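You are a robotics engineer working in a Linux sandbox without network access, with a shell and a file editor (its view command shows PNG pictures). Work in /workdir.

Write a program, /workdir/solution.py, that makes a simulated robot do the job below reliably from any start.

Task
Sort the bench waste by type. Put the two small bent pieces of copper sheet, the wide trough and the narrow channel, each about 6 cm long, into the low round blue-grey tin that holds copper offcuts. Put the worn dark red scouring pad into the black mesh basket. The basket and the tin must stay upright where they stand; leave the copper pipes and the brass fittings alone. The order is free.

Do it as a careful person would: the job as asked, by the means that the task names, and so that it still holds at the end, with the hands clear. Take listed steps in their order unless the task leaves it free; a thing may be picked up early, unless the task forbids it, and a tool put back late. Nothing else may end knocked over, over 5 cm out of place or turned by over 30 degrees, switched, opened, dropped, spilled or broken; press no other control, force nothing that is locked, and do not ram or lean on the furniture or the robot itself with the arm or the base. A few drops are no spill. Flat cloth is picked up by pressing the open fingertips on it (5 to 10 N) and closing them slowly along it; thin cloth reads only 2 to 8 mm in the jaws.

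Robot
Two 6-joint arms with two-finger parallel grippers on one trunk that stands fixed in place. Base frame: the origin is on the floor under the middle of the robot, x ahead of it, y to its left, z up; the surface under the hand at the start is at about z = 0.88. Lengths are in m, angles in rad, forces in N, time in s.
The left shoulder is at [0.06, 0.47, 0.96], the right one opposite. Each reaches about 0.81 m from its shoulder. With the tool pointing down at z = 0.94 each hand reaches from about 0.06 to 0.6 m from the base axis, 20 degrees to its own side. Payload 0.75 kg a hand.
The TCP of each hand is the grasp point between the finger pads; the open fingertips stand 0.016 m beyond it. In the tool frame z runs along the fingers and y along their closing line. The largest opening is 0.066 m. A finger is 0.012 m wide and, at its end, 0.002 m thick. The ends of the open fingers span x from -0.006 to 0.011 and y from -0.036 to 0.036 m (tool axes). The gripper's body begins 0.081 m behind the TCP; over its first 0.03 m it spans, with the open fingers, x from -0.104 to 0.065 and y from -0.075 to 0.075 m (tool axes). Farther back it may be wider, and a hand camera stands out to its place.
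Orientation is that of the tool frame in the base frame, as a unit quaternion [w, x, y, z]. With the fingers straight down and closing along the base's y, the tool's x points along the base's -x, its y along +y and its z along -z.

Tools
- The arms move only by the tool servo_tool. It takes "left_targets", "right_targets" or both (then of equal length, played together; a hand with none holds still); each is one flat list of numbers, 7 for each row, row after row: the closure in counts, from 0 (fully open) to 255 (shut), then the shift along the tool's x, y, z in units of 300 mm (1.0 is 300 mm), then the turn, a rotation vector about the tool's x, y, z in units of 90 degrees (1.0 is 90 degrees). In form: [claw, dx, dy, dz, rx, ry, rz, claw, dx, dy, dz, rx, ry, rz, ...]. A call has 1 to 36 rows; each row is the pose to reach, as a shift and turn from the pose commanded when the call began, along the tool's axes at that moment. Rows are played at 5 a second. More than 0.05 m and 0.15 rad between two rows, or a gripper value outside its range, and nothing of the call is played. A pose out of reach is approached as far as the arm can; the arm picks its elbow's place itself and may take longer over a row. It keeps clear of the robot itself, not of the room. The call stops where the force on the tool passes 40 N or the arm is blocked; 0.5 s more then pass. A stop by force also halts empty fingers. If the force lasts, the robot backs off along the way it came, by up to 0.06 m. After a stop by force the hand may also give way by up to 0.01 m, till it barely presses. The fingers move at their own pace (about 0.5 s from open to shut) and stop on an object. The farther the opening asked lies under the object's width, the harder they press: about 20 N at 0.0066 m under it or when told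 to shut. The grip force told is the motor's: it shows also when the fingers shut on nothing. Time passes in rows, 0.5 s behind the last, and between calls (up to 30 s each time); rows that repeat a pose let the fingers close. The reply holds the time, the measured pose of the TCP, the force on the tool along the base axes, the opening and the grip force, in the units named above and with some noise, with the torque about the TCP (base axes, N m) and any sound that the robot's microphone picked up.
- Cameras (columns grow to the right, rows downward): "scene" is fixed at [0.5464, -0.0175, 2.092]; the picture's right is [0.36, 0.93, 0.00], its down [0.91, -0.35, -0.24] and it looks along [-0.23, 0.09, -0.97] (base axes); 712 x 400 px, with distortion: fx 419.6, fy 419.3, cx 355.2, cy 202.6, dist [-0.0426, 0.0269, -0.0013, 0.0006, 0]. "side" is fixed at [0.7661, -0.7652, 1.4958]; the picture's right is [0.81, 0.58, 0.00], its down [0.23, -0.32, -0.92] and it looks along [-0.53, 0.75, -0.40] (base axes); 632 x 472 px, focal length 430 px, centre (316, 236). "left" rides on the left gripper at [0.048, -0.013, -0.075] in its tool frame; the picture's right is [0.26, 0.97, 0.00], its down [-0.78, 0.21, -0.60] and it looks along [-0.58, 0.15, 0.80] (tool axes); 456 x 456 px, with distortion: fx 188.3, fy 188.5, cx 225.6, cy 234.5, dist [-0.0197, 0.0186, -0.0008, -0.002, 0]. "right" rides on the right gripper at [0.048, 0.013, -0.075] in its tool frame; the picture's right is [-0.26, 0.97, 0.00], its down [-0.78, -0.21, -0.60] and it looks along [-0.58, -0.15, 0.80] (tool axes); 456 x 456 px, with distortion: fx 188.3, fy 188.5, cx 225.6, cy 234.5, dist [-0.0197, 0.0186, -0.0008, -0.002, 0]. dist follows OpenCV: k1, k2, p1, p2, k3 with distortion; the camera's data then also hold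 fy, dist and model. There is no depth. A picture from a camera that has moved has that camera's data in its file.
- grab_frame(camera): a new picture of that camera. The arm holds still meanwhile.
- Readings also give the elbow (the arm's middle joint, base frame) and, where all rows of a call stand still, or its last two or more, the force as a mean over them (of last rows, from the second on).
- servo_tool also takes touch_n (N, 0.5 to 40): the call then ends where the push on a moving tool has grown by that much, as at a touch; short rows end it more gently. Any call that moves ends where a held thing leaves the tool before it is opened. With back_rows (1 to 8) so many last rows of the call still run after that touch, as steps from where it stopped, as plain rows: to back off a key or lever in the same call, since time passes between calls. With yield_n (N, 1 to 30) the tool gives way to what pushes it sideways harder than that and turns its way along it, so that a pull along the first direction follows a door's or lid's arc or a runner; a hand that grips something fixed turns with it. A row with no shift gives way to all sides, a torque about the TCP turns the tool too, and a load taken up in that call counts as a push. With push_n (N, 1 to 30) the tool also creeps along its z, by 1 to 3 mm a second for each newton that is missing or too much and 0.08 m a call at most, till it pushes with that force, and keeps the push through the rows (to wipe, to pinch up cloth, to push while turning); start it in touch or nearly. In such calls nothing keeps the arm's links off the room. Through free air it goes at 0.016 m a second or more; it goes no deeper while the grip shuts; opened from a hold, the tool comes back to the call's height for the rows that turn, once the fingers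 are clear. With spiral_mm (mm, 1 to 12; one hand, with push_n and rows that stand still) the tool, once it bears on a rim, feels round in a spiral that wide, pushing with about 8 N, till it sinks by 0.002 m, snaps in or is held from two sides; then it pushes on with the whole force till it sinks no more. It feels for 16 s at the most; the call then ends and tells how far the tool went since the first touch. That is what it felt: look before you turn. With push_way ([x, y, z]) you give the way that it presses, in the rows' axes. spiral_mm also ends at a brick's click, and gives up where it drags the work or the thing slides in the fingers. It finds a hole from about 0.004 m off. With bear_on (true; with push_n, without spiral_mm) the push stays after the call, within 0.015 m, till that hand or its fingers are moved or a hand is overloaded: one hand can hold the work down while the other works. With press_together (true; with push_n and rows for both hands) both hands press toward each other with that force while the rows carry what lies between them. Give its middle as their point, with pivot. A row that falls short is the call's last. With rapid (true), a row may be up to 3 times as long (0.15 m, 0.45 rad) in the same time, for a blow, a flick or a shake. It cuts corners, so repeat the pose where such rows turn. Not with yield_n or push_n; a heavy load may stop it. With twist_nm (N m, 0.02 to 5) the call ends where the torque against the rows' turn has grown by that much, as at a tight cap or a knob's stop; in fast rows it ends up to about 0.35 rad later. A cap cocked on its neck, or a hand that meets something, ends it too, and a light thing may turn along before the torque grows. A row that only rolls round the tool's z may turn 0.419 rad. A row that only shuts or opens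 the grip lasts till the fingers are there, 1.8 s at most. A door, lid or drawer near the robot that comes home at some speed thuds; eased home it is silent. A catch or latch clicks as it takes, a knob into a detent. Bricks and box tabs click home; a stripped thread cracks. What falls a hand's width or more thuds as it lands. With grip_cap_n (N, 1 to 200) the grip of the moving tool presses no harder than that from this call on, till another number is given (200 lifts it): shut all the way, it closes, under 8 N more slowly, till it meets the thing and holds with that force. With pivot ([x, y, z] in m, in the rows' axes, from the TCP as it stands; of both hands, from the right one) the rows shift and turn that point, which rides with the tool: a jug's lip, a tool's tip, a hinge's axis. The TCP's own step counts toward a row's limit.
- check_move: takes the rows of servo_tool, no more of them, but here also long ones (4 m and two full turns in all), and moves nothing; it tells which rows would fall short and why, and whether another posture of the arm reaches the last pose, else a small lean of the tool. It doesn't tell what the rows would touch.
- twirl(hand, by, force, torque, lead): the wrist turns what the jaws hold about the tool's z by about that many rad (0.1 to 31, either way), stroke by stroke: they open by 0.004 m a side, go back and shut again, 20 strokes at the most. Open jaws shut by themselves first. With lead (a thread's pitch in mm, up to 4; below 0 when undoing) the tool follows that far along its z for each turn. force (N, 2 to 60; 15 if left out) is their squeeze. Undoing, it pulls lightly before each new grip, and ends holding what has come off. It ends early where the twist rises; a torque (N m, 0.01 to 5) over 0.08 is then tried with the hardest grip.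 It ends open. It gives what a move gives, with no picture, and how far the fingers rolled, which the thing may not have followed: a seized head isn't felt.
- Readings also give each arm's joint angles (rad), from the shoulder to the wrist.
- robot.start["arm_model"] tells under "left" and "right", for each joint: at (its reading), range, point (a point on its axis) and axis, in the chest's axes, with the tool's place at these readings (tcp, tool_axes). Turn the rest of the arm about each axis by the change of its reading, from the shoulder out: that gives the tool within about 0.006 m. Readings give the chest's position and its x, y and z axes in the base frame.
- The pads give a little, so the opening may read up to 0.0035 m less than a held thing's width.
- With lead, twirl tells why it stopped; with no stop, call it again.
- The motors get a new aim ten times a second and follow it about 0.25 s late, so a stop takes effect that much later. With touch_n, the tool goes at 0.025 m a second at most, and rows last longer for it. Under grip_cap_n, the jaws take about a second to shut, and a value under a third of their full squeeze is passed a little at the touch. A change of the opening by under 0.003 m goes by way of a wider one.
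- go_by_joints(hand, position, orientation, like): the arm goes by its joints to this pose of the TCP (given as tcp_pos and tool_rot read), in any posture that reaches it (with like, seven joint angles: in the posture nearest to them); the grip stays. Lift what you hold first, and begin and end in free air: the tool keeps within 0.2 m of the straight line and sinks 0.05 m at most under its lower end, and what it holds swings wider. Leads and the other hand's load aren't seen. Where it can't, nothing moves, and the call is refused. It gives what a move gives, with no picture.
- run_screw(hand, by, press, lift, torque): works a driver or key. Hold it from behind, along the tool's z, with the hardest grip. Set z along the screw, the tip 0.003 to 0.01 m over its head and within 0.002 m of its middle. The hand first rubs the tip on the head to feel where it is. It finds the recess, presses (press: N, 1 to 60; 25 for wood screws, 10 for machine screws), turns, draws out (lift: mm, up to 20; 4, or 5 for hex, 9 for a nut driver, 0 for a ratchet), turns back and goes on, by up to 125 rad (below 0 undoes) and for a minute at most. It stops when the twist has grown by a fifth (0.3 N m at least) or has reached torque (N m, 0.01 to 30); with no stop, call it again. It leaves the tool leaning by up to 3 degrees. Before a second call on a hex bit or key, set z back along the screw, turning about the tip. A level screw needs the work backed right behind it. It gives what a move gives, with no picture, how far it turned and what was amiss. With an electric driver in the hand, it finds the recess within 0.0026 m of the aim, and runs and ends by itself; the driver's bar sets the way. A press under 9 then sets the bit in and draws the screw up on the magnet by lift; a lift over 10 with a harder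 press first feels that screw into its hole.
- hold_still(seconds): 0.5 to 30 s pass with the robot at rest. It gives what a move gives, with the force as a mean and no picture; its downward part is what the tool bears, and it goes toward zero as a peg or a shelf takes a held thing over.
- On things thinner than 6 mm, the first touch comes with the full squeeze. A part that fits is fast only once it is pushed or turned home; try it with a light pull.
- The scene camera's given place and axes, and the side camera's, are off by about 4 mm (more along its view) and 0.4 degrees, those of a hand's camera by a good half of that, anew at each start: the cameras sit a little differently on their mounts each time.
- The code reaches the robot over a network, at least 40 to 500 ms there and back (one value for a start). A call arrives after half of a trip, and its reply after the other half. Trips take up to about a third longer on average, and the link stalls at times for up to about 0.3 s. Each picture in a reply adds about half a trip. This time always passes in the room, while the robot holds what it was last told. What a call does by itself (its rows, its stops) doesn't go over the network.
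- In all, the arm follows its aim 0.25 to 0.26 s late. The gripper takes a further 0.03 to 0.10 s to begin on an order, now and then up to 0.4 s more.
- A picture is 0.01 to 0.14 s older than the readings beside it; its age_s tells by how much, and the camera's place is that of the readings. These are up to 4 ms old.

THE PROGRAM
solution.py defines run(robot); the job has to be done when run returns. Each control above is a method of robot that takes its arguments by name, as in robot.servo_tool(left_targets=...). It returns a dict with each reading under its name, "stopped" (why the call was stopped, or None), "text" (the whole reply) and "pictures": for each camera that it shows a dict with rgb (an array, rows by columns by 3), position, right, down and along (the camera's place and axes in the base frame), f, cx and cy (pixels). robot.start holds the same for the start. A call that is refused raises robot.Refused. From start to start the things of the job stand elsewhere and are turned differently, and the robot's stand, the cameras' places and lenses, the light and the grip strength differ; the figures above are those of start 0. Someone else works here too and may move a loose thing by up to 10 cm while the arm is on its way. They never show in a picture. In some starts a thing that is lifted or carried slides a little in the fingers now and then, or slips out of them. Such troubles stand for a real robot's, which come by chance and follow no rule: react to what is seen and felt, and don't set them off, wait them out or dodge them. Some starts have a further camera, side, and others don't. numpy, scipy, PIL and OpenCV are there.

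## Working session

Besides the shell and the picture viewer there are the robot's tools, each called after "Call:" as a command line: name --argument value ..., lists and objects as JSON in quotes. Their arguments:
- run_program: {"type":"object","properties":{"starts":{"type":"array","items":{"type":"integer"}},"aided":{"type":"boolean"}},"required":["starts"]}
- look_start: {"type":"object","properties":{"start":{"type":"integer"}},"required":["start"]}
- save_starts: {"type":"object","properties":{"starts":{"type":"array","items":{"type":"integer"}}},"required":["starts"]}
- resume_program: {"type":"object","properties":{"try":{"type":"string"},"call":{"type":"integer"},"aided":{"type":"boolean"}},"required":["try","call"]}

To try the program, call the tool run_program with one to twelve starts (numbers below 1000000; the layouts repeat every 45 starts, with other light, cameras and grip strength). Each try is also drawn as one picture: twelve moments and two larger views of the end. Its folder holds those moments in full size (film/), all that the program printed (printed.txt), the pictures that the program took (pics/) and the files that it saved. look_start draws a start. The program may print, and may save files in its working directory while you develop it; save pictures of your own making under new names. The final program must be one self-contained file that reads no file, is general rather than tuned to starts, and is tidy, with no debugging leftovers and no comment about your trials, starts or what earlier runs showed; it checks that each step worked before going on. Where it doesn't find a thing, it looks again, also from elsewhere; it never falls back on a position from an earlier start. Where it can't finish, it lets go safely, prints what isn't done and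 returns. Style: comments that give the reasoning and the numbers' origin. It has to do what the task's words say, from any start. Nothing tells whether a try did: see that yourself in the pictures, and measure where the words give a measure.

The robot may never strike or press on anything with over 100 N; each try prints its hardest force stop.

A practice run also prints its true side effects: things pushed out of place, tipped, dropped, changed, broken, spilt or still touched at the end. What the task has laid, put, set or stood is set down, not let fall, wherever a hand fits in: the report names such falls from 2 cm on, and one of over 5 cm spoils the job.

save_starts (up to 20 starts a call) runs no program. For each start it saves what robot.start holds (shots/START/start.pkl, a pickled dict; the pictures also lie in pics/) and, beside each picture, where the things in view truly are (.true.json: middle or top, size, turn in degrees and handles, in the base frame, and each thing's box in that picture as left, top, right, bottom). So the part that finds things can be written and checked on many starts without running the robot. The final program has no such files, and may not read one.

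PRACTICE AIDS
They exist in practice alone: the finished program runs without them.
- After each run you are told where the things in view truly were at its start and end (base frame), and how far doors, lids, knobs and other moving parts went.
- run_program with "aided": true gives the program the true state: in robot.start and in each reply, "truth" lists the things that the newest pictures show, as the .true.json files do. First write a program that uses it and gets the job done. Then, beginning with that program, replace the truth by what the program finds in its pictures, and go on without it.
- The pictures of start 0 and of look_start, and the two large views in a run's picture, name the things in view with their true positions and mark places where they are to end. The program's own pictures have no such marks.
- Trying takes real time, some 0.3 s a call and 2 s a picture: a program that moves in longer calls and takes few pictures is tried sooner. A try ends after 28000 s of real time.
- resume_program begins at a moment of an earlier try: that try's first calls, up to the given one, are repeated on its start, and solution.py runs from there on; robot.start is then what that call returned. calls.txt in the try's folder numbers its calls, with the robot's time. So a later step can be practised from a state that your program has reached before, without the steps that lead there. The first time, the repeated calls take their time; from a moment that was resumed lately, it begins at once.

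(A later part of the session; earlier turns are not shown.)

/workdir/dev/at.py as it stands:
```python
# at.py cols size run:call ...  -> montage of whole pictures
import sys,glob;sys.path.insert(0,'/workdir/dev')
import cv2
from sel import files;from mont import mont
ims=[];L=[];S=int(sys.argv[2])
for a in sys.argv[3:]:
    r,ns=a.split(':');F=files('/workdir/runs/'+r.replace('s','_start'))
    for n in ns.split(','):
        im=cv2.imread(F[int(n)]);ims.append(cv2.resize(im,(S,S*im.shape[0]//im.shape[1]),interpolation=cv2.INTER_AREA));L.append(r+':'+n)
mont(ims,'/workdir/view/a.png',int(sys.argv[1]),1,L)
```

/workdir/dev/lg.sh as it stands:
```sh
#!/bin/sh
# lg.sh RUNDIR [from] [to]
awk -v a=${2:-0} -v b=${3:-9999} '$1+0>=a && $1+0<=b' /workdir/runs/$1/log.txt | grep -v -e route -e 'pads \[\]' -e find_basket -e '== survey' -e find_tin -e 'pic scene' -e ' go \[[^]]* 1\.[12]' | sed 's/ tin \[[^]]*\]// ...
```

Call:
run_program --starts '[52,53,55,56,57,59,60,61,62,63,64,65]' --aided true

```text
start 52: the program ran to its end; ended at 164 s after 99 calls; force stops 0; side effects: none; picture: runs/033_start52/film.png
truly, at the start (base frame, m): copper trough middle [0.526, -0.034, 0.884], turned 5.0 degrees; scrap tin middle [0.252, -0.241, 0.903], turned 126.0 degrees; copper channel middle [0.556, -0.131, 0.884], turned 84.0 degrees; scouring pad middle [0.399, -0.067, 0.886]; waste paper basket middle [0.381, 0.228, 1.025], turned 28.0 degrees; wire brush middle [0.26, 0.57, 0.9], turned -88.0 degrees; copper boiler plate middle [0.499, 0.51, 0.883], turned -90.0 degrees; pipe offcut middle [0.238, -0.251, 0.887], turned 126.0 degrees; pipe offcut middle [0.251, -0.241, 0.887], turned 126.0 degrees; pipe offcut middle [0.265, -0.231, 0.887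], turned 126.0 degrees; union nut on the bent pipe middle [0.525, -0.314, 0.885], turned -90.0 degrees; steel parts tray middle [0.54, -0.61, 0.891], turned 0.0 degrees; steel cab side middle [0.497, 0.68, 0.881], turned -90.0 degrees; timer dial middle [0.621, 0.536, 0.918], turned to 0.0 degrees (shut 0.0, open 120.0); bent copper pipe middle [0.56, -0.333, 0.887], turned -90.0 degrees; pressure gauge middle [0.552, -0.267, 0.89], turned -89.0 degrees
truly, at the end (base frame, m): copper trough middle [0.253, -0.238, 0.894], turned -8.0 degrees; scrap tin middle [0.252, -0.24, 0.903], turned 127.0 degrees; copper channel middle [0.271, -0.248, 0.893], turned 87.0 degrees; scouring pad middle [0.361, 0.259, 0.89]; waste paper basket middle [0.381, 0.228, 1.025], turned 28.0 degrees; wire brush middle [0.26, 0.57, 0.9], turned -88.0 degrees; copper boiler plate middle [0.499, 0.51, 0.883], turned -90.0 degrees; steel cab side middle [0.497, 0.68, 0.881], turned -90.0 degrees; pen middle [0.3, -0.83, 0.885], turned -85.0 degrees; vice jaw middle [0.214, 0.9, 0.948], slid to 0.0 (shut 0.0, open 0.08); index card middle [0.385, -0.815, 0.88], turned -87.0 degrees; steel parts tray middle [0.54, -0.61, 0.891], turned 0.0 degrees
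truly, parts that move: timer dial turns from 0 (shut) to 120 (open) degrees: 0 at the start, 0 to 0 on the way, 0 at the end; vice jaw slides from 0 (shut) to 80 (open) mm: 0 at the start, 0 to 0 on the way, 0 at the end; pump lever turns from 0 (shut) to 30 (open) degrees: -0 at the start, -0 to -0 on the way, -0 at the end; bath lid turns from 0 (shut) to 105 (open) degrees: -0 at the start, -0 to -0 on the way, -0 at the end; start button slides from 0 (shut) to 3 (open) mm: -0 at the start, -0 to -0 on the way, -0 at the end; valve adjuster turns from -180 (shut) to 180 (open) degrees: 0 at the start, 0 to 0 on the way, -0 at the end; valve adjuster turns from -180 (shut) to 180 (open) degrees: 0 at the start, 0 to 0 on the way, 0 at the end; valve adjuster turns from -180 (shut) to 180 (open) degrees: -0 at the start, -0 to -0 on the way, -0 at the end
All sorted.

start 53: the program ran to its end; ended at 146 s after 97 calls; force stops 0; side effects: none; picture: runs/033_start53/film.png
truly, at the start (base frame, m): copper trough middle [0.472, -0.089, 0.884], turned 20.0 degrees; scrap tin middle [0.294, -0.379, 0.903], turned -46.0 degrees; copper channel middle [0.471, -0.183, 0.884], turned -160.0 degrees; scouring pad middle [0.346, -0.036, 0.886]; waste paper basket middle [0.365, 0.226, 1.025], turned -174.0 degrees; wire brush middle [0.26, 0.52, 0.9], turned -88.0 degrees; pipe offcut middle [0.283, -0.391, 0.887], turned -46.0 degrees; pipe offcut middle [0.295, -0.379, 0.887], turned -46.0 degrees; pipe offcut middle [0.307, -0.367, 0.887], turned -46.0 degrees; copper boiler plate middle [0.499, 0.46, 0.883], turned -90.0 degrees; union nut on the bent pipe middle [0.525, -0.364, 0.885], turned -90.0 degrees; steel cab side middle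 [0.497, 0.63, 0.881], turned -90.0 degrees; pressure gauge middle [0.552, -0.317, 0.89], turned -89.0 degrees; bent copper pipe middle [0.56, -0.383, 0.887], turned -90.0 degrees; thick copper pipe middle [0.544, -0.295, 0.887], turned -90.0 degrees; timer dial middle [0.621, 0.486, 0.918], turned to 0.0 degrees (shut 0.0, open 120.0)
truly, at the end (base frame, m): copper trough middle [0.285, -0.376, 0.893], turned -21.0 degrees; scrap tin middle [0.294, -0.38, 0.903], turned -45.0 degrees; copper channel middle [0.291, -0.385, 0.895], turned -165.0 degrees; scouring pad middle [0.328, 0.253, 0.89]; waste paper basket middle [0.365, 0.226, 1.025], turned -174.0 degrees; wire brush middle [0.26, 0.52, 0.9], turned -88.0 degrees; vice jaw middle [0.214, 0.85, 0.948], slid to 0.0 (shut 0.0, open 0.08); steel cab side middle [0.497, 0.63, 0.881], turned -90.0 degrees; copper boiler plate middle [0.499, 0.46, 0.883], turned -90.0 degrees; vice screw bar middle [0.135, 0.85, 0.926], turned to 0.0 degrees (shut 0.0, open 200.0)
truly, parts that move: timer dial turns from 0 (shut) to 120 (open) degrees: 0 at the start, 0 to 0 on the way, 0 at the end; vice jaw slides from 0 (shut) to 80 (open) mm: 0 at the start, 0 to 0 on the way, 0 at the end; vice screw bar turns from 0 (shut) to 200 (open) degrees: 0 at the start, 0 to 0 on the way, 0 at the end; bath lid turns from 0 (shut) to 105 (open) degrees: -0 at the start, -0 to -0 on the way, -0 at the end; valve adjuster turns from -180 (shut) to 180 (open) degrees: -0 at the start, -0 to -0 on the way, -0 at the end; valve adjuster turns from -180 (shut) to 180 (open) degrees: 0 at the start, 0 to 0 on the way, 0 at the end; valve adjuster turns from -180 (shut) to 180 (open) degrees: -0 at the start, -0 to -0 on the way,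 -0 at the end
All sorted.

start 55: the program ran to its end; ended at 191 s after 122 calls; force stops 0; side effects: none; picture: runs/033_start55/film.png
truly, at the start (base frame, m): copper trough middle [0.482, 0.053, 0.884], turned -2.0 degrees; scrap tin middle [0.305, -0.219, 0.903], turned 104.0 degrees; copper channel middle [0.509, -0.052, 0.884], turned -111.0 degrees; scouring pad middle [0.365, 0.031, 0.886]; waste paper basket middle [0.39, 0.279, 1.025], turned -107.0 degrees; wire brush middle [0.26, 0.62, 0.9], turned -88.0 degrees; copper boiler plate middle [0.499, 0.56, 0.883], turned -90.0 degrees; pipe offcut middle [0.288, -0.223, 0.887], turned 104.0 degrees; pipe offcut middle [0.304, -0.219, 0.887], turned 104.0 degrees; steel parts tray middle [0.54, -0.56, 0.891], turned 0.0 degrees; pipe offcut middle [0.321, -0.215, 0.887], turned 104.0 degrees; union nut on the bent pipe middle [0.525, -0.264, 0.885], turned -90.0 degrees; pen middle [0.3, -0.78, 0.885], turned -85.0 degrees; index card middle [0.385, -0.765, 0.88], turned -87.0 degrees; timer dial middle [0.621, 0.586, 0.918], turned to 0.0 degrees (shut 0.0, open 120.0); union nut on the gauge pipe middle [0.483, -0.206, 0.886], turned -89.0 degrees
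truly, at the end (base frame, m): copper trough middle [0.303, -0.221, 0.894], turned 2.0 degrees; scrap tin middle [0.305, -0.219, 0.903], turned 104.0 degrees; copper channel middle [0.312, -0.227, 0.899], turned -28.0 degrees; scouring pad middle [0.363, 0.281, 0.89]; waste paper basket middle [0.39, 0.279, 1.025], turned -107.0 degrees; wire brush middle [0.26, 0.62, 0.9], turned -88.0 degrees; pen middle [0.3, -0.78, 0.885], turned -85.0 degrees; copper boiler plate middle [0.499, 0.56, 0.883], turned -90.0 degrees; index card middle [0.385, -0.765, 0.88], turned -87.0 degrees; pump lever middle [0.584, -0.78, 1.033], turned to -0.0 degrees (shut 0.0, open 30.0); steel cab side middle [0.497, 0.73, 0.881], turned -90.0 degrees; steel parts tray middle [0.54, -0.56, 0.891], turned 0.0 degrees
truly, parts that move: timer dial turns from 0 (shut) to 120 (open) degrees: 0 at the start, 0 to 0 on the way, 0 at the end; pump lever turns from 0 (shut) to 30 (open) degrees: -0 at the start, -0 to -0 on the way, -0 at the end; valve adjuster turns from -180 (shut) to 180 (open) degrees: 0 at the start, 0 to 0 on the way, -0 at the end; valve adjuster turns from -180 (shut) to 180 (open) degrees: 0 at the start, 0 to 0 on the way, 0 at the end; valve adjuster turns from -180 (shut) to 180 (open) degrees: -0 at the start, -0 to -0 on the way, -0 at the end; valve spindle slides from 0 (shut) to 2 (open) mm: -0 at the start, -0 to -0 on the way, -0 at the end
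Carrying the channel: stopped in row 7 (right hand): the held thing left the tool; the commanded pose is now the measured one.
Looking again: the channel was not delivered.
All sorted.

start 56: the program ran to its end; ended at 200 s after 115 calls; force stops 0; side effects: none; picture: runs/033_start56/film.png
truly, at the start (base frame, m): copper trough middle [0.531, -0.003, 0.884], turned 174.0 degrees; scrap tin middle [0.312, -0.168, 0.903], turned 29.0 degrees; copper channel middle [0.569, -0.082, 0.884], turned 3.0 degrees; scouring pad middle [0.281, -0.042, 0.886]; waste paper basket middle [0.423, 0.212, 1.025], turned 86.0 degrees; wire brush middle [0.26, 0.62, 0.9], turned -88.0 degrees; copper boiler plate middle [0.499, 0.56, 0.883], turned -90.0 degrees; steel parts tray middle [0.54, -0.56, 0.891], turned 0.0 degrees; pipe offcut middle [0.32, -0.182, 0.887], turned 29.0 degrees; pipe offcut middle [0.312, -0.167, 0.887], turned 29.0 degrees; union nut on the bent pipe middle [0.525, -0.264, 0.885], turned -90.0 degrees; pen middle [0.3, -0.78, 0.885], turned -85.0 degrees; index card middle [0.385, -0.765, 0.88], turned -87.0 degrees; pipe offcut middle [0.304, -0.153, 0.887], turned 29.0 degrees; timer dial middle [0.621, 0.586, 0.918], turned to 0.0 degrees (shut 0.0, open 120.0); steel cab side middle [0.497, 0.73, 0.881], turned -90.0 degrees
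truly, at the end (base frame, m): copper trough middle [0.313, -0.173, 0.893], turned -160.0 degrees; scrap tin middle [0.312, -0.169, 0.903], turned 30.0 degrees; copper channel middle [0.304, -0.187, 0.916], turned 86.0 degrees; scouring pad middle [0.38, 0.232, 0.89]; waste paper basket middle [0.423, 0.212, 1.025], turned 86.0 degrees; wire brush middle [0.26, 0.62, 0.9], turned -88.0 degrees; pen middle [0.3, -0.78, 0.885], turned -85.0 degrees; pump lever middle [0.584, -0.78, 1.033], turned to -0.0 degrees (shut 0.0, open 30.0); copper boiler plate middle [0.499, 0.56, 0.883], turned -90.0 degrees; index card middle [0.385, -0.765, 0.88], turned -87.0 degrees; steel parts tray middle [0.54, -0.56, 0.891], turned 0.0 degrees; steel cab side middle [0.497, 0.73, 0.881], turned -90.0 degrees
truly, parts that move: timer dial turns from 0 (shut) to 120 (open) degrees: 0 at the start, 0 to 0 on the way, 0 at the end; pump lever turns from 0 (shut) to 30 (open) degrees: -0 at the start, -0 to -0 on the way, -0 at the end; bath lid turns from 0 (shut) to 105 (open) degrees: -0 at the start, -0 to -0 on the way, -0 at the end; valve adjuster turns from -180 (shut) to 180 (open) degrees: 0 at the start, 0 to 0 on the way, -0 at the end; valve adjuster turns from -180 (shut) to 180 (open) degrees: 0 at the start, 0 to 0 on the way, 0 at the end; valve adjuster turns from -180 (shut) to 180 (open) degrees: -0 at the start, -0 to -0 on the way, -0 at the end
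Looking again: no channel where it was seen.
Carrying the channel: stopped in row 4 (right hand): the held thing left the tool; the commanded pose is now the measured one.
Not done: a copper piece was not set down in the tin, nor is it seen on the bench.

start 57: the program ran to its end; ended at 216 s after 136 calls; force stops 0; side effects: none; picture: runs/033_start57/film.png
truly, at the start (base frame, m): copper trough middle [0.582, -0.071, 0.884], turned -82.0 degrees; scrap tin middle [0.364, -0.281, 0.903], turned 113.0 degrees; copper channel middle [0.513, -0.135, 0.884], turned 169.0 degrees; scouring pad middle [0.332, -0.097, 0.886]; waste paper basket middle [0.404, 0.268, 1.025], turned -84.0 degrees; wire brush middle [0.31, 0.57, 0.9], turned -88.0 degrees; pipe offcut middle [0.348, -0.288, 0.887], turned 113.0 degrees; pipe offcut middle [0.363, -0.281, 0.887], turned 113.0 degrees; pipe offcut middle [0.379, -0.274, 0.887], turned 113.0 degrees; copper boiler plate middle [0.549, 0.51, 0.883], turned -90.0 degrees; union nut on the gauge pipe middle [0.533, -0.256, 0.886], turned -89.0 degrees; steel parts tray middle [0.59, -0.61, 0.891], turned 0.0 degrees; steel cab side middle [0.547, 0.68, 0.881], turned -90.0 degrees; pressure gauge middle [0.602, -0.267, 0.89], turned -89.0 degrees; bent copper pipe middle [0.61, -0.333, 0.887], turned -90.0 degrees; pen middle [0.35, -0.83, 0.885], turned -85.0 degrees
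truly, at the end (base frame, m): copper trough middle [0.365, -0.279, 0.894], turned -41.0 degrees; scrap tin middle [0.363, -0.281, 0.903], turned 113.0 degrees; copper channel middle [0.364, -0.289, 0.899], turned 111.0 degrees; scouring pad middle [0.358, 0.282, 0.89]; waste paper basket middle [0.404, 0.268, 1.025], turned -84.0 degrees; wire brush middle [0.31, 0.57, 0.9], turned -88.0 degrees; vice jaw middle [0.264, 0.9, 0.948], slid to 0.0 (shut 0.0, open 0.08); pen middle [0.35, -0.83, 0.885], turned -85.0 degrees
truly, parts that move: vice jaw slides from 0 (shut) to 80 (open) mm: 0 at the start, 0 to 0 on the way, 0 at the end; bath lid turns from 0 (shut) to 105 (open) degrees: -0 at the start, -0 to -0 on the way, -0 at the end; valve adjuster turns from -180 (shut) to 180 (open) degrees: 0 at the start, 0 to 0 on the way, 0 at the end; timer dial turns from 0 (shut) to 120 (open) degrees: 0 at the start, 0 to 0 on the way, 0 at the end; valve adjuster turns from -180 (shut) to 180 (open) degrees: 0 at the start, 0 to 0 on the way, 0 at the end; valve adjuster turns from -180 (shut) to 180 (open) degrees: -0 at the start, -0 to -0 on the way, -0 at the end
Carrying the channel: stopped in row 4 (right hand): the held thing left the tool; the commanded pose is now the measured one.
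Looking again: the channel was not delivered.
All sorted.

start 59: the program ran to its end; ended at 252 s after 146 calls; force stops 0; side effects: none; picture: runs/033_start59/film.png
truly, at the start (base frame, m): copper trough middle [0.508, -0.049, 0.884], turned -88.0 degrees; scrap tin middle [0.256, -0.245, 0.903], turned 52.0 degrees; copper channel middle [0.464, 0.021, 0.884], turned -39.0 degrees; scouring pad middle [0.313, 0.023, 0.886]; waste paper basket middle [0.383, 0.255, 1.025], turned -177.0 degrees; wire brush middle [0.26, 0.62, 0.9], turned -88.0 degrees; pipe offcut middle [0.269, -0.255, 0.887], turned 52.0 degrees; copper boiler plate middle [0.499, 0.56, 0.883], turned -90.0 degrees; pipe offcut middle [0.256, -0.244, 0.887], turned 52.0 degrees; pipe offcut middle [0.242, -0.234, 0.887], turned 52.0 degrees; steel parts tray middle [0.54, -0.56, 0.891], turned 0.0 degrees; union nut on the bent pipe middle [0.525, -0.264, 0.885], turned -90.0 degrees; pen middle [0.3, -0.78, 0.885], turned -85.0 degrees; index card middle [0.385, -0.765, 0.88], turned -87.0 degrees; timer dial middle [0.621, 0.586, 0.918], turned to 0.0 degrees (shut 0.0, open 120.0); union nut on the gauge pipe middle [0.483, -0.206, 0.886], turned -89.0 degrees
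truly, at the end (base frame, m): copper trough middle [0.249, -0.238, 0.893], turned -39.0 degrees; scrap tin middle [0.255, -0.245, 0.903], turned 52.0 degrees; copper channel middle [0.251, -0.243, 0.895], turned 11.0 degrees; scouring pad middle [0.363, 0.279, 0.89]; waste paper basket middle [0.383, 0.255, 1.025], turned -177.0 degrees; wire brush middle [0.26, 0.62, 0.9], turned -88.0 degrees; pen middle [0.3, -0.78, 0.885], turned -85.0 degrees; copper boiler plate middle [0.499, 0.56, 0.883], turned -90.0 degrees; index card middle [0.385, -0.765, 0.88], turned -87.0 degrees; pump lever middle [0.584, -0.78, 1.033], turned to -0.0 degrees (shut 0.0, open 30.0); steel cab side middle [0.497, 0.73, 0.881], turned -90.0 degrees; steel parts tray middle [0.54, -0.56, 0.891], turned 0.0 degrees
truly, parts that move: timer dial turns from 0 (shut) to 120 (open) degrees: 0 at the start, 0 to 0 on the way, 0 at the end; pump lever turns from 0 (shut) to 30 (open) degrees: -0 at the start, -0 to -0 on the way, -0 at the end; valve adjuster turns from -180 (shut) to 180 (open) degrees: 0 at the start, 0 to 0 on the way, -0 at the end; valve adjuster turns from -180 (shut) to 180 (open) degrees: 0 at the start, 0 to 0 on the way, 0 at the end; valve adjuster turns from -180 (shut) to 180 (open) degrees: -0 at the start, -0 to -0 on the way, -0 at the end
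Looking again: the pad was not delivered.
All sorted.

start 60: the program ran to its end; ended at 206 s after 129 calls; force stops 0; side effects: none; picture: runs/033_start60/film.png
truly, at the start (base frame, m): copper trough middle [0.486, -0.071, 0.884], turned -167.0 degrees; scrap tin middle [0.394, -0.278, 0.903], turned 98.0 degrees; copper channel middle [0.546, -0.162, 0.884], turned 70.0 degrees; scouring pad middle [0.292, -0.117, 0.886]; waste paper basket middle [0.392, 0.174, 1.025], turned 72.0 degrees; wire brush middle [0.26, 0.52, 0.9], turned -88.0 degrees; copper boiler plate middle [0.499, 0.46, 0.883], turned -90.0 degrees; pipe offcut middle [0.377, -0.28, 0.887], turned 98.0 degrees; pipe offcut middle [0.393, -0.278, 0.887], turned 98.0 degrees; pipe offcut middle [0.41, -0.275, 0.887], turned 98.0 degrees; union nut on the bent pipe middle [0.525, -0.364, 0.885], turned -90.0 degrees; steel cab side middle [0.497, 0.63, 0.881], turned -90.0 degrees; pressure gauge middle [0.552, -0.317, 0.89], turned -89.0 degrees; bent copper pipe middle [0.56, -0.383, 0.887], turned -90.0 degrees; thick copper pipe middle [0.544, -0.295, 0.887], turned -90.0 degrees; timer dial middle [0.621, 0.486, 0.918], turned to 0.0 degrees (shut 0.0, open 120.0)
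truly, at the end (base frame, m): copper trough middle [0.39, -0.278, 0.894], turned -170.0 degrees; scrap tin middle [0.394, -0.278, 0.903], turned 99.0 degrees; copper channel middle [0.399, -0.283, 0.897], turned 61.0 degrees; scouring pad middle [0.378, 0.202, 0.919]; waste paper basket middle [0.392, 0.174, 1.025], turned 72.0 degrees; wire brush middle [0.26, 0.52, 0.9], turned -88.0 degrees; vice jaw middle [0.214, 0.85, 0.948], slid to 0.0 (shut 0.0, open 0.08); steel cab side middle [0.497, 0.63, 0.881], turned -90.0 degrees; copper boiler plate middle [0.499, 0.46, 0.883], turned -90.0 degrees; vice screw bar middle [0.135, 0.85, 0.926], turned to 0.0 degrees (shut 0.0, open 200.0); steel parts tray middle [0.54, -0.66, 0.891], turned 0.0 degrees
truly, parts that move: timer dial turns from 0 (shut) to 120 (open) degrees: 0 at the start, 0 to 0 on the way, 0 at the end; vice jaw slides from 0 (shut) to 80 (open) mm: 0 at the start, 0 to 0 on the way, 0 at the end; vice screw bar turns from 0 (shut) to 200 (open) degrees: 0 at the start, 0 to 0 on the way, 0 at the end; bath lid turns from 0 (shut) to 105 (open) degrees: -0 at the start, -0 to -0 on the way, -0 at the end; valve adjuster turns from -180 (shut) to 180 (open) degrees: 0 at the start, 0 to 0 on the way, 0 at the end; valve adjuster turns from -180 (shut) to 180 (open) degrees: 0 at the start, 0 to 0 on the way, 0 at the end; valve spindle slides from 0 (shut) to 2 (open) mm: -0 at the start, -0 to -0 on the way, -0 at the end; valve adjuster turns from -180 (shut) to 180 (open) degrees: -0 at the start, -0 to -0 on the way, -0 at the end
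Looking again: the pad was not delivered.
All sorted.

start 61: the program ran to its end; ended at 222 s after 123 calls; force stops 0; side effects: none; picture: runs/033_start61/film.png
truly, at the start (base frame, m): copper trough middle [0.46, -0.036, 0.884], turned -93.0 degrees; scrap tin middle [0.333, -0.301, 0.903], turned 159.0 degrees; copper channel middle [0.548, -0.091, 0.884], turned -172.0 degrees; scouring pad middle [0.254, -0.156, 0.886]; waste paper basket middle [0.376, 0.234, 1.025], turned 99.0 degrees; wire brush middle [0.26, 0.57, 0.9], turned -88.0 degrees; pipe offcut middle [0.326, -0.317, 0.887], turned 159.0 degrees; pipe offcut middle [0.332, -0.301, 0.887], turned 159.0 degrees; pipe offcut middle [0.338, -0.285, 0.887], turned 159.0 degrees; copper boiler plate middle [0.499, 0.51, 0.883], turned -90.0 degrees; union nut on the bent pipe middle [0.525, -0.314, 0.885], turned -90.0 degrees; steel parts tray middle [0.54, -0.61, 0.891], turned 0.0 degrees; steel cab side middle [0.497, 0.68, 0.881], turned -90.0 degrees; timer dial middle [0.621, 0.536, 0.918], turned to 0.0 degrees (shut 0.0, open 120.0); bent copper pipe middle [0.56, -0.333, 0.887], turned -90.0 degrees; pressure gauge middle [0.552, -0.267, 0.89], turned -89.0 degrees
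truly, at the end (base frame, m): copper trough middle [0.328, -0.302, 0.9], turned -70.0 degrees; scrap tin middle [0.333, -0.301, 0.903], turned 159.0 degrees; copper channel middle [0.326, -0.302, 0.893], turned -169.0 degrees; scouring pad middle [0.338, 0.231, 0.89]; waste paper basket middle [0.376, 0.234, 1.025], turned 99.0 degrees; wire brush middle [0.26, 0.57, 0.9], turned -88.0 degrees; copper boiler plate middle [0.499, 0.51, 0.883], turned -90.0 degrees; steel cab side middle [0.497, 0.68, 0.881], turned -90.0 degrees; pen middle [0.3, -0.83, 0.885], turned -85.0 degrees; vice jaw middle [0.214, 0.9, 0.948], slid to 0.0 (shut 0.0, open 0.08); steel parts tray middle [0.54, -0.61, 0.891], turned 0.0 degrees; index card middle [0.385, -0.815, 0.88], turned -87.0 degrees; pump lever middle [0.584, -0.83, 1.033], turned to -0.0 degrees (shut 0.0, open 30.0)
truly, parts that move: timer dial turns from 0 (shut) to 120 (open) degrees: 0 at the start, 0 to 0 on the way, 0 at the end; vice jaw slides from 0 (shut) to 80 (open) mm: 0 at the start, 0 to 0 on the way, 0 at the end; pump lever turns from 0 (shut) to 30 (open) degrees: -0 at the start, -0 to -0 on the way, -0 at the end; bath lid turns from 0 (shut) to 105 (open) degrees: -0 at the start, -0 to -0 on the way, -0 at the end; valve adjuster turns from -180 (shut) to 180 (open) degrees: 0 at the start, 0 to 0 on the way, -0 at the end; valve adjuster turns from -180 (shut) to 180 (open) degrees: 0 at the start, 0 to 0 on the way, 0 at the end; valve adjuster turns from -180 (shut) to 180 (open) degrees: -0 at the start, -0 to -0 on the way, -0 at the end; valve lever turns from 0 (shut) to 60 (open) degrees: -0 at the start, -0 to -0 on the way, -0 at the end
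Looking again: the pad was not delivered.
All sorted.

start 62: the program ran to its end; ended at 307 s after 164 calls; force stops 0; side effects: none; picture: runs/033_start62/film.png
truly, at the start (base frame, m): copper trough middle [0.502, -0.011, 0.884], turned -101.0 degrees; scrap tin middle [0.288, -0.369, 0.903], turned 109.0 degrees; copper channel middle [0.483, -0.148, 0.884], turned -109.0 degrees; scouring pad middle [0.386, -0.126, 0.886]; waste paper basket middle [0.413, 0.195, 1.025], turned 12.0 degrees; wire brush middle [0.26, 0.52, 0.9], turned -88.0 degrees; pipe offcut middle [0.271, -0.374, 0.887], turned 109.0 degrees; pipe offcut middle [0.287, -0.369, 0.887], turned 109.0 degrees; pipe offcut middle [0.303, -0.363, 0.887], turned 109.0 degrees; copper boiler plate middle [0.499, 0.46, 0.883], turned -90.0 degrees; union nut on the bent pipe middle [0.525, -0.364, 0.885], turned -90.0 degrees; steel cab side middle [0.497, 0.63, 0.881], turned -90.0 degrees; pressure gauge middle [0.552, -0.317, 0.89], turned -89.0 degrees; bent copper pipe middle [0.56, -0.383, 0.887], turned -90.0 degrees; thick copper pipe middle [0.544, -0.295, 0.887], turned -90.0 degrees; timer dial middle [0.621, 0.486, 0.918], turned to 0.0 degrees (shut 0.0, open 120.0)
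truly, at the end (base frame, m): copper trough middle [0.294, -0.363, 0.895], turned 168.0 degrees; scrap tin middle [0.29, -0.368, 0.903], turned 108.0 degrees; copper channel middle [0.288, -0.371, 0.903], turned -24.0 degrees; scouring pad middle [0.383, 0.22, 0.89]; waste paper basket middle [0.413, 0.195, 1.025], turned 12.0 degrees; wire brush middle [0.26, 0.52, 0.9], turned -88.0 degrees; copper boiler plate middle [0.499, 0.46, 0.883], turned -90.0 degrees; vice screw bar middle [0.135, 0.85, 0.926], turned to 0.0 degrees (shut 0.0, open 200.0); steel parts tray middle [0.54, -0.66, 0.891], turned 0.0 degrees
truly, parts that move: timer dial turns from 0 (shut) to 120 (open) degrees: 0 at the start, 0 to 0 on the way, 0 at the end; vice jaw slides from 0 (shut) to 80 (open) mm: 0 at the start, 0 to 0 on the way, 0 at the end; vice screw bar turns from 0 (shut) to 200 (open) degrees: 0 at the start, 0 to 0 on the way, 0 at the end; valve adjuster turns from -180 (shut) to 180 (open) degrees: 0 at the start, 0 to 0 on the way, 0 at the end; valve adjuster turns from -180 (shut) to 180 (open) degrees: -0 at the start, -0 to -0 on the way, -0 at the end; valve adjuster turns from -180 (shut) to 180 (open) degrees: 0 at the start, 0 to 0 on the way, -0 at the end; bath lid turns from 0 (shut) to 105 (open) degrees: -0 at the start, -0 to -0 on the way, -0 at the end; valve spindle slides from 0 (shut) to 2 (open) mm: -0 at the start, -0 to -0 on the way, -0 at the end
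Looking again: the pad was not delivered.
All sorted.

start 63: the program ran to its end; ended at 179 s after 114 calls; force stops 0; side effects: none; picture: runs/033_start63/film.png
truly, at the start (base frame, m): copper trough middle [0.589, -0.14, 0.884], turned 86.0 degrees; scrap tin middle [0.374, -0.277, 0.903], turned 151.0 degrees; copper channel middle [0.566, -0.065, 0.884], turned -71.0 degrees; scouring pad middle [0.493, -0.092, 0.886]; waste paper basket middle [0.498, 0.16, 1.025], turned -6.0 degrees; wire brush middle [0.36, 0.52, 0.9], turned -88.0 degrees; pipe offcut middle [0.365, -0.292, 0.887], turned 151.0 degrees; pipe offcut middle [0.373, -0.277, 0.887], turned 151.0 degrees; pipe offcut middle [0.382, -0.262, 0.887], turned 151.0 degrees; copper boiler plate middle [0.599, 0.46, 0.883], turned -90.0 degrees; union nut on the gauge pipe middle [0.583, -0.306, 0.886], turned -89.0 degrees; steel cab side middle [0.597, 0.63, 0.881], turned -90.0 degrees; vice jaw middle [0.314, 0.85, 0.948], slid to 0.0 (shut 0.0, open 0.08); union nut on the bent pipe middle [0.625, -0.364, 0.885], turned -90.0 degrees; vice screw bar middle [0.235, 0.85, 0.926], turned to 0.0 degrees (shut 0.0, open 200.0)
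truly, at the end (base frame, m): copper trough middle [0.371, -0.288, 0.888], turned 103.0 degrees; scrap tin middle [0.373, -0.277, 0.903], turned 151.0 degrees; copper channel middle [0.372, -0.285, 0.889], turned -29.0 degrees; scouring pad middle [0.474, 0.198, 0.89]; waste paper basket middle [0.498, 0.16, 1.025], turned -6.0 degrees; wire brush middle [0.36, 0.52, 0.9], turned -88.0 degrees; vice jaw middle [0.314, 0.85, 0.948], slid to 0.0 (shut 0.0, open 0.08); vice screw bar middle [0.235, 0.85, 0.926], turned to 0.0 degrees (shut 0.0, open 200.0)
truly, parts that move: vice jaw slides from 0 (shut) to 80 (open) mm: 0 at the start, 0 to 0 on the way, 0 at the end; vice screw bar turns from 0 (shut) to 200 (open) degrees: 0 at the start, 0 to 0 on the way, 0 at the end; bath lid turns from 0 (shut) to 105 (open) degrees: -0 at the start, -0 to -0 on the way, -0 at the end; valve adjuster turns from -180 (shut) to 180 (open) degrees: 0 at the start, 0 to 0 on the way, 0 at the end; valve adjuster turns from -180 (shut) to 180 (open) degrees: -0 at the start, -0 to -0 on the way, -0 at the end; valve adjuster turns from -180 (shut) to 180 (open) degrees: 0 at the start, 0 to 0 on the way, -0 at the end
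All sorted.

start 64: the program ran to its end; ended at 163 s after 96 calls; force stops 0; side effects: none; picture: runs/033_start64/film.png
truly, at the start (base frame, m): copper trough middle [0.584, -0.068, 0.884], turned 121.0 degrees; scrap tin middle [0.417, -0.301, 0.903], turned -63.0 degrees; copper channel middle [0.658, -0.195, 0.884], turned 6.0 degrees; scouring pad middle [0.426, -0.088, 0.886]; waste paper basket middle [0.472, 0.177, 1.025], turned -148.0 degrees; wire brush middle [0.36, 0.52, 0.9], turned -88.0 degrees; pipe offcut middle [0.402, -0.309, 0.887], turned -63.0 degrees; pipe offcut middle [0.418, -0.301, 0.887], turned -63.0 degrees; pipe offcut middle [0.433, -0.293, 0.887], turned -63.0 degrees; copper boiler plate middle [0.599, 0.46, 0.883], turned -90.0 degrees; steel cab side middle [0.597, 0.63, 0.881], turned -90.0 degrees; vice jaw middle [0.314, 0.85, 0.948], slid to 0.0 (shut 0.0, open 0.08); vice screw bar middle [0.235, 0.85, 0.926], turned to 0.0 degrees (shut 0.0, open 200.0)
truly, at the end (base frame, m): copper trough middle [0.412, -0.3, 0.893], turned 111.0 degrees; scrap tin middle [0.417, -0.301, 0.903], turned -63.0 degrees; copper channel middle [0.408, -0.289, 0.9], turned 34.0 degrees; scouring pad middle [0.511, 0.168, 0.89]; waste paper basket middle [0.472, 0.177, 1.025], turned -148.0 degrees; wire brush middle [0.36, 0.52, 0.9], turned -88.0 degrees; vice jaw middle [0.314, 0.85, 0.948], slid to 0.0 (shut 0.0, open 0.08); vice screw bar middle [0.235, 0.85, 0.926], turned to 0.0 degrees (shut 0.0, open 200.0)
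truly, parts that move: vice jaw slides from 0 (shut) to 80 (open) mm: 0 at the start, 0 to 0 on the way, 0 at the end; vice screw bar turns from 0 (shut) to 200 (open) degrees: 0 at the start, 0 to 0 on the way, 0 at the end; bath lid turns from 0 (shut) to 105 (open) degrees: -0 at the start, -0 to -0 on the way, -0 at the end; timer dial turns from 0 (shut) to 120 (open) degrees: 0 at the start, 0 to 0 on the way, 0 at the end; start button slides from 0 (shut) to 3 (open) mm: -0 at the start, -0 to -0 on the way, -0 at the end; valve adjuster turns from -180 (shut) to 180 (open) degrees: 0 at the start, 0 to 0 on the way, 0 at the end; valve adjuster turns from -180 (shut) to 180 (open) degrees: -0 at the start, -0 to -0 on the way, -0 at the end; valve adjuster turns from -180 (shut) to 180 (open) degrees: 0 at the start, 0 to 0 on the way, -0 at the end
All sorted.

start 65: the program ran to its end; ended at 170 s after 95 calls; force stops 0; side effects: none; picture: runs/033_start65/film.png
truly, at the start (base frame, m): copper trough middle [0.605, -0.165, 0.884], turned -87.0 degrees; scrap tin middle [0.346, -0.278, 0.903], turned -134.0 degrees; copper channel middle [0.526, -0.165, 0.884], turned 147.0 degrees; scouring pad middle [0.387, -0.141, 0.886]; waste paper basket middle [0.49, 0.126, 1.025], turned -169.0 degrees; wire brush middle [0.31, 0.47, 0.9], turned -88.0 degrees; pipe offcut middle [0.358, -0.29, 0.887], turned -134.0 degrees; pipe offcut middle [0.346, -0.279, 0.887], turned -134.0 degrees; pipe offcut middle [0.334, -0.267, 0.887], turned -134.0 degrees; copper boiler plate middle [0.549, 0.41, 0.883], turned -90.0 degrees; union nut on the gauge pipe middle [0.533, -0.356, 0.886], turned -89.0 degrees; steel cab side middle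 [0.547, 0.58, 0.881], turned -90.0 degrees; union nut on the bent pipe middle [0.575, -0.414, 0.885], turned -90.0 degrees; vice jaw middle [0.264, 0.8, 0.948], slid to 0.0 (shut 0.0, open 0.08); pressure gauge middle [0.602, -0.367, 0.89], turned -89.0 degrees; thick copper pipe middle [0.594, -0.345, 0.887], turned -90.0 degrees
truly, at the end (base frame, m): copper trough middle [0.346, -0.277, 0.893], turned -57.0 degrees; scrap tin middle [0.346, -0.278, 0.903], turned -134.0 degrees; copper channel middle [0.345, -0.281, 0.895], turned 171.0 degrees; scouring pad middle [0.452, 0.115, 0.89]; waste paper basket middle [0.49, 0.126, 1.025], turned -169.0 degrees; wire brush middle [0.31, 0.47, 0.9], turned -88.0 degrees; vice jaw middle [0.264, 0.8, 0.948], slid to 0.0 (shut 0.0, open 0.08); vice screw bar middle [0.185, 0.8, 0.926], turned to 0.0 degrees (shut 0.0, open 200.0); steel cab side middle [0.547, 0.58, 0.881], turned -90.0 degrees
truly, parts that move: vice jaw slides from 0 (shut) to 80 (open) mm: 0 at the start, 0 to 0 on the way, 0 at the end; vice screw bar turns from 0 (shut) to 200 (open) degrees: 0 at the start, 0 to 0 on the way, 0 at the end; valve adjuster turns from -180 (shut) to 180 (open) degrees: 0 at the start, 0 to 0 on the way, 0 at the end; valve adjuster turns from -180 (shut) to 180 (open) degrees: -0 at the start, -0 to -0 on the way, -0 at the end; valve adjuster turns from -180 (shut) to 180 (open) degrees: 0 at the start, 0 to 0 on the way, -0 at the end; timer dial turns from 0 (shut) to 120 (open) degrees: 0 at the start, 0 to 0 on the way, 0 at the end; start button slides from 0 (shut) to 3 (open) mm: -0 at the start, -0 to -0 on the way, -0 at the end; bath lid turns from 0 (shut) to 105 (open) degrees: -0 at the start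, -0 to -0 on the way, -0 at the end
All sorted.
```

```bash
cd /workdir; for s in 55 56 57; do echo "=== $s"; grep -n "left the tool" runs/033_start$s/log.txt | head -3; done; sh dev/lg.sh 033_start56 | cut -c1-190 | tail -42; python dev/gs.py ch 029 030 031 033
```

```text
=== 55
115:136.3 STOP call 84 stopped in row 7 (right hand): the held thing left the tool; the commanded pose is now the measured one
118:136.3 PRINT Carrying the channel: stopped in row 7 (right hand): the held thing left the tool; the commanded pose is now the measured one.
=== 56
137:154.2 STOP call 91 stopped in row 4 (right hand): the held thing left the tool; the commanded pose is now the measured one
139:154.2 PRINT Carrying the channel: stopped in row 4 (right hand): the held thing left the tool; the commanded pose is now the measured one.
=== 57
116:157.5 STOP call 101 stopped in row 4 (right hand): the held thing left the tool; the commanded pose is now the measured one
118:157.5 PRINT Carrying the channel: stopped in row 4 (right hand): the held thing left the tool; the commanded pose is now the measured one.
135.1 pieces [channel(0.5135 -0.0365 a30 s0.94), channel(0.5030 -0.0605 a95 s0.22)] 
135.1 plan_grip Touch(right c0.08 tilt30 hd40 d0.538 gap0.054) 
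137.4 r go [ 0.519 -0.032 0.917] err [-1. -1. -2.] F [2. 1. 5.] g 0.0536 
137.4 pic right call 77 trough [0.313, -0.173, 0.894] channel [0.517, -0.044, 0.884]
137.4 pieces [channel(0.5150 -0.0365 a30 s0.93), channel(0.5015 -0.0260 a90 s0.21)] 
137.4 plan_grip Touch(right c0.08 tilt30 hd40 d0.539 gap0.054) 
139.7 r go [ 0.52 -0.031 0.902] err [1. 2. 5.] F [-7. -7. 2.] g 0.0536 
146.1 r land [ 0.519 -0.03 0.885] low 0.871 901.5 897.7 893.8 888.4 885.1 885.0 885.0 885.0 F [-0. -0. 6.]
148.0 r jaws [ 0.517 -0.029 0.885] F [-9. -8. 1.] g 0.0148 28.5
149.7 r go [ 0.521 -0.027 0.958] err [ 1. -2. 2.] F [ 4. 7. -5.] g 0.0163 
149.7 == put_in_tin
152.3 r go [ 0.326 -0.153 0.972] err [-1. -2. 2.] F [11. 12. 1.] g 0.015 
152.3 pic right call 90 trough [0.313, -0.173, 0.894] channel [0.319, -0.163, 0.976]
152.3 tin_below [[ 0.311 -0.166 0.88 ], 0.826] 
152.3 in_hand [True, 0.003] 
154.2 STOP call 91 stopped in row 4 (right hand): the held thing left the tool
154.2 r go [ 0.314 -0.16 0.961] err [-0. 2. 36.] F [-6. -7. -5.] g 0.0002 
154.2 PRINT Carrying the channel: stopped in row 4 (right hand): the held thing left the tool
154.2 pic right call 92 trough [0.313, -0.173, 0.893] channel [0.304, -0.187, 0.916]
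154.2 in_hand [True, 0.006] 
154.2 == put_in_tin
155.4 r go [ 0.322 -0.152 0.978] err [1. 2. 8.] F [ -9. -12. -5.] g 0.0002 
155.4 pic right call 94 trough [0.313, -0.173, 0.893] channel [0.304, -0.187, 0.916]
155.4 tin_below [[ 0.31 -0.166 0.88 ], 0.927] 
155.4 in_hand [False, 0.000] 
158.1 r go [ 0.312 -0.162 0.93 ] err [-1. -1. -3.] F [1. 1. 5.] g 0.0002 
160.9 r land [ 0.312 -0.163 0.918] low 0.918 930.5 926.2 922.1 918.0 F [-3. -3. 4.]
162.6 r jaws [ 0.312 -0.163 0.916] F [-6. -7. 0.] g 0.012 0.1
164.7 r go [ 0.313 -0.16 0.99 ] err [2. 3. 4.] F [ 1. 1. -7.] g 0.012 
169.1 pieces [trough(0.6750 -0.0650 a170 s0.00), trough(0.6775 -0.1150 a170 s0.00)] 
169.1 pic side call 103 trough [0.313, -0.173, 0.893] channel [0.304, -0.187, 0.916]
169.1 pieces [channel(0.5825 -0.2250 a90 s0.40), channel(0.5325 -0.2975 a130 s0.33)] 
174.1 pic left call 105 trough [0.313, -0.173, 0.893] channel [0.304, -0.187, 0.916]
177.1 pieces [trough(0.5550 0.6150 a130 s0.37), trough(0.5525 0.5375 a50 s0.36)] 
181.6 pic left call 108 trough [0.313, -0.173, 0.893] channel [0.304, -0.187, 0.916]
185.7 pieces [channel(0.6200 -0.1400 a80 s0.24), channel(0.5950 -0.2050 a110 s0.21)] 
189.2 pic right call 111 trough [0.313, -0.173, 0.893] channel [0.304, -0.187, 0.916]
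192.0 pieces [channel(0.6075 -0.1975 a40 s0.32), channel(0.5900 -0.2450 a50 s0.29)] 
196.4 pic right call 114 trough [0.313, -0.173, 0.893] channel [0.304, -0.187, 0.916]
200.4 pieces [channel(0.3300 0.6175 a130 s0.35), channel(0.5075 -0.2450 a120 s0.27)] 
200.4 PRINT Not done: a copper piece was not set down in the tin, nor is it seen on the bench.
200.4 real 262 cpu 19
029s11    197 ch tilt 44 hd  10 skew   0 d0.559 lands [8]  off   9.4   7.5  gap [14.5] ok
029s12    189 ch tilt 12 hd  -5 skew -30 d0.511 lands [1]  off  -1.7  -3.2  gap [14.8] ok
029s15    128 ch tilt  0 hd -90 skew   0 d0.555 lands [0]  off   0.0   0.0  gap [15.4] ok
029s16    135 ch tilt 22 hd  25 skew   0 d0.557 lands [2]  off   8.2  -3.8  gap [14.7] ok
029s19    108 ch tilt 44 hd  20 skew   5 d0.533 lands [9, 8]  off   6.4   3.0  gap [14.9] ok
029s23    135 ch tilt 22 hd  60 skew -10 d0.542 lands [3]  off  14.9  -1.8  gap [14.5] LOST
029s23    190 ch tilt 30 hd  50 skew  -5 d0.512 lands [5]  off  13.4  -0.5  gap [15.0] ok
029s24    127 ch tilt 50 hd-260 skew -20 d0.560 lands [3]  off   8.9   4.5  gap [14.5] LOST
029s24    158 ch tilt 44 hd  90 skew -10 d0.547 lands [2]  off  11.0   6.0  gap [15.0] LOST
029s24    230 ch tilt  0 hd -70 skew   0 d0.549 lands [-2]  off   0.9  -3.5  gap [15.1] ok
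029s24    268 ch tilt 12 hd -95 skew  10 d0.495 lands [1]  off   3.0   0.3  gap [15.1] ok
029s25    192 ch tilt 37 hd   5 skew  10 d0.549 lands [5]  off  14.8  -3.3  gap [15.3] ok
030s26     77 ch tilt 37 hd -20 skew   0 d0.549 lands [2]  off   2.2  -0.3  gap [15.1] ok
030s29    183 ch tilt 30 hd  65 skew   0 d0.541 lands [3]  off   7.2   1.1  gap [15.0] ok
030s30    108 ch tilt 12 hd  30 skew   0 d0.531 lands [-1]  off   1.1  -4.1  gap [14.8] ok
030s31    150 ch tilt 22 hd  20 skew  -5 d0.531 lands [1]  off   4.1 -12.1  gap [0.0] EMPTY
030s31    174 ch tilt 30 hd  50 skew   0 d0.520 lands [1]  off   3.6   0.4  gap [14.7] ok
030s32    104 ch tilt 30 hd-265 skew -10 d0.544 lands [2]  off   6.1   0.5  gap [15.0] ok
030s33    148 ch tilt 30 hd  45 skew   0 d0.536 lands [6]  off  11.3  -7.1  gap [15.1] ok
030s34    158 ch tilt 30 hd  80 skew   0 d0.544 lands [2]  off  -1.0  -0.2  gap [14.8] ok
031s45    115 ch tilt 22 hd   0 skew   0 d0.541 lands [1]  off   5.0  -6.0  gap [14.8] ok
031s46    152 ch tilt 44 hd-260 skew -15 d0.561 lands [-2, -3]  off   6.8   3.9  gap [15.0] LOST
031s46    196 ch tilt 44 hd  90 skew -20 d0.544 lands [-1, -2]  off   4.0   3.0  gap [15.1] ok
031s47    278 ch tilt  0 hd -50 skew   0 d0.556 lands [1]  off  -4.1  -1.8  gap [15.0] ok
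031s48    105 ch tilt 12 hd  75 skew   0 d0.532 lands [1]  off   7.5  -1.1  gap [15.2] ok
031s49    311 ch tilt 44 hd  15 skew  10 d0.548 lands [1]  off   2.8  -9.0  gap [14.8] ok
031s50    124 ch tilt 30 hd-265 skew  -5 d0.545 lands [6]  off   7.7  -3.7  gap [14.6] ok
031s51    119 ch tilt 12 hd -40 skew   0 d0.542 lands [1]  off   6.6  -6.3  gap [14.8] ok
031s54    146 ch tilt 30 hd -10 skew   0 d0.529 lands [3]  off   8.6  -2.6  gap [15.1] ok
031s58    189 ch tilt 50 hd -10 skew  10 d0.554 lands [6]  off  14.5  -1.5  gap [15.4] ok
031s71    172 ch tilt 30 hd -10 skew  10 d0.545 lands [3]  off   5.7   2.0  gap [14.9] ok
033s52    121 ch tilt 37 hd  90 skew   0 d0.554 lands [13, 13]  off   4.0   2.0  gap [14.0] ok
033s53    112 ch tilt  0 hd  35 skew   0 d0.518 lands [0]  off   0.2  -5.0  gap [14.8] ok
033s55    116 ch tilt 30 hd  85 skew   0 d0.553 lands [4]  off   3.9   1.3  gap [15.1] ok
033s55    149 ch tilt  0 hd -30 skew   0 d0.474 lands [3]  off   2.5   3.7  gap [15.2] ok
033s56    126 ch tilt 30 hd  40 skew  10 d0.539 lands [5]  off  10.5   9.4  gap [14.8] ok
033s57    134 ch tilt  0 hd   5 skew   0 d0.532 lands [3]  off  -0.7   3.1  gap [14.1] LOST
033s57    170 ch tilt  0 hd-170 skew   0 d0.533 lands [2]  off   2.5   2.6  gap [15.2] ok
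033s59    215 ch tilt 12 hd -30 skew   5 d0.546 lands [2]  off  10.4  -2.1  gap [15.3] ok
033s60    172 ch tilt 22 hd  75 skew -10 d0.539 lands [2]  off   7.5  -1.1  gap [14.9] ok
033s61    147 ch tilt 30 hd  25 skew   0 d0.536 lands [4]  off  11.2  -1.9  gap [14.7] ok
033s62    265 ch tilt  0 hd -95 skew   0 d0.548 lands [-1]  off   2.6   4.2  gap [14.8] ok
033s63    143 ch tilt  0 hd -50 skew   0 d0.549 lands [1]  off   5.9   5.5  gap [15.1] ok
033s64    124 ch tilt 44 hd  20 skew   5 d0.530 lands [8]  off  15.2   0.8  gap [15.0] ok
033s65    130 ch tilt 22 hd -20 skew   0 d0.533 lands [2]  off   4.4   2.6  gap [15.2] ok
```

```bash
cd /workdir; sh dev/lg.sh 033_start55 128 160 | cut -c1-190;echo;  sh dev/lg.sh 033_start57 148 172 | cut -c1-190; python dev/at.py 3 456 033s56:77,90,92,94 033s55:85
```

```text
130.7 r land [ 0.508 -0.048 0.884] low 0.871 896.9 890.2 886.2 883.9 883.9 883.9 883.9 F [-16. -12. 2.]
132.7 r jaws [ 0.507 -0.047 0.884] F [-11. -8. 3.] g 0.0151 22.5
134.3 r go [ 0.511 -0.044 0.955] err [ 0. -0. -0.] F [14. 10. -3.] g 0.0151 
134.3 == put_in_tin
136.3 STOP call 84 stopped in row 7 (right hand): the held thing left the tool
136.3 TEXT heard: thud
136.3 r go [ 0.404 -0.117 0.967] err [85. 91. -3.] F [-12. -9. -2.] g 0.0 
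136.3 PRINT Carrying the channel: stopped in row 7 (right hand): the held thing left the tool
136.3 pic right call 85 trough [0.303, -0.221, 0.894] channel [0.4, -0.123, 0.884]
136.3 in_hand [False, 0.000] 
138.0 r go [ 0.518 -0.043 0.975] err [5. 2. 6.] F [-16. -12. -2.] g 0.0 
139.8 r go [ 0.509 -0.048 0.89 ] err [-1. -1. -6.] F [-9. -6. 2.] g 0.0 
142.3 r jaws [ 0.509 -0.048 0.89 ] F [-6. -4. -1.] g 0.051 0.2
142.3 PRINT Looking again: the channel was not delivered.
143.8 r go [ 0.512 -0.046 0.955] err [-1. -0. 5.] F [18. 13. -1.] g 0.051 
149.2 pieces [channel(0.4100 -0.1250 a150 s0.79), channel(0.3875 -0.1300 a40 s0.17)] 
149.2 plan_grip Touch(right c0.00 tilt0 hd-30 d0.510 gap0.051) 
149.2 == carry channel(0.4100 -0.1250 a150 s0.79) Touch(right c0.00 tilt0 hd-30 d0.510 gap0.051)
155.1 r go [ 0.418 -0.123 0.966] err [ 4. -2. 1.] F [-12. -13. -3.] g 0.0509 
155.1 pic right call 93 trough [0.303, -0.221, 0.894] channel [0.4, -0.123, 0.884]
155.1 pieces [channel(0.3995 -0.1235 a150 s0.96), channel(0.4100 -0.1475 a80 s0.22)] 
155.1 plan_grip Touch(right c0.00 tilt0 hd-30 d0.504 gap0.051) 
157.0 r go [ 0.401 -0.121 0.914] err [-2. -0. -1.] F [2. 1. 6.] g 0.0509 
157.0 pic right call 95 trough [0.303, -0.221, 0.894] channel [0.349, -0.11, 0.884]
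157.0 pieces [channel(0.3605 -0.1160 a135 s0.47), channel(0.3755 -0.1085 a30 s0.21)] 
157.0 plan_grip Touch(right c0.00 tilt0 hd-45 d0.484 gap0.051) 
159.3 r go [ 0.365 -0.11 0.965] err [ 0. 0. -0.] F [13. 14. 2.] g 0.0509 
159.3 pic right call 97 trough [0.303, -0.221, 0.894] channel [0.326, -0.105, 0.884]
159.3 pieces [channel(0.3260 -0.1040 a150 s0.95), channel(0.3395 -0.0935 a90 s0.22)] 
159.3 plan_grip Touch(right c0.00 tilt0 hd-30 d0.473 gap0.051) 

149.0 r go [ 0.46 -0.142 0.895] err [1. 3. 2.] F [-19. -16. -4.] g 0.0508 
154.3 r land [ 0.459 -0.142 0.883] low 0.868 895.3 892.9 891.1 883.2 882.6 882.5 882.7 F [-3. -3. 2.]
156.2 r jaws [ 0.46 -0.142 0.883] F [-12. -10. -0.] g 0.0141 31.5
157.5 STOP call 101 stopped in row 4 (right hand): the held thing left the tool
157.5 r go [ 0.463 -0.14 0.923] err [ -0. -1. -31.] F [-3. -2. 3.] g 0.0 
157.5 PRINT Carrying the channel: stopped in row 4 (right hand): the held thing left the tool
158.6 r go [ 0.465 -0.139 0.953] err [ 0. -0. -1.] F [ 4. 2. -6.] g 0.0 
158.6 pic right call 103 trough [0.365, -0.277, 0.894] channel [0.461, -0.141, 0.884]
158.6 in_hand [False, 0.000] 
159.8 r go [ 0.463 -0.14 0.967] err [0. 2. 2.] F [19. 16. 5.] g 0.0 
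161.4 r go [ 0.457 -0.146 0.888] err [-2. -1. -5.] F [0. 0. 5.] g 0.0 
163.1 r jaws [ 0.457 -0.15 0.884] F [-13. -10. -2.] g 0.0509 0.1
163.1 PRINT Looking again: the channel was not delivered.
164.6 r go [ 0.461 -0.146 0.954] err [-0. -0. 3.] F [16. 12. -0.] g 0.0509 
169.5 pieces [channel(0.4500 -0.1325 a10 s0.76), channel(0.4550 -0.1475 a60 s0.17)] 
169.5 plan_grip Touch(right c0.00 tilt0 hd-170 d0.531 gap0.051) 
169.5 == carry channel(0.4500 -0.1325 a10 s0.76) Touch(right c0.00 tilt0 hd-170 d0.531 gap0.051)
```

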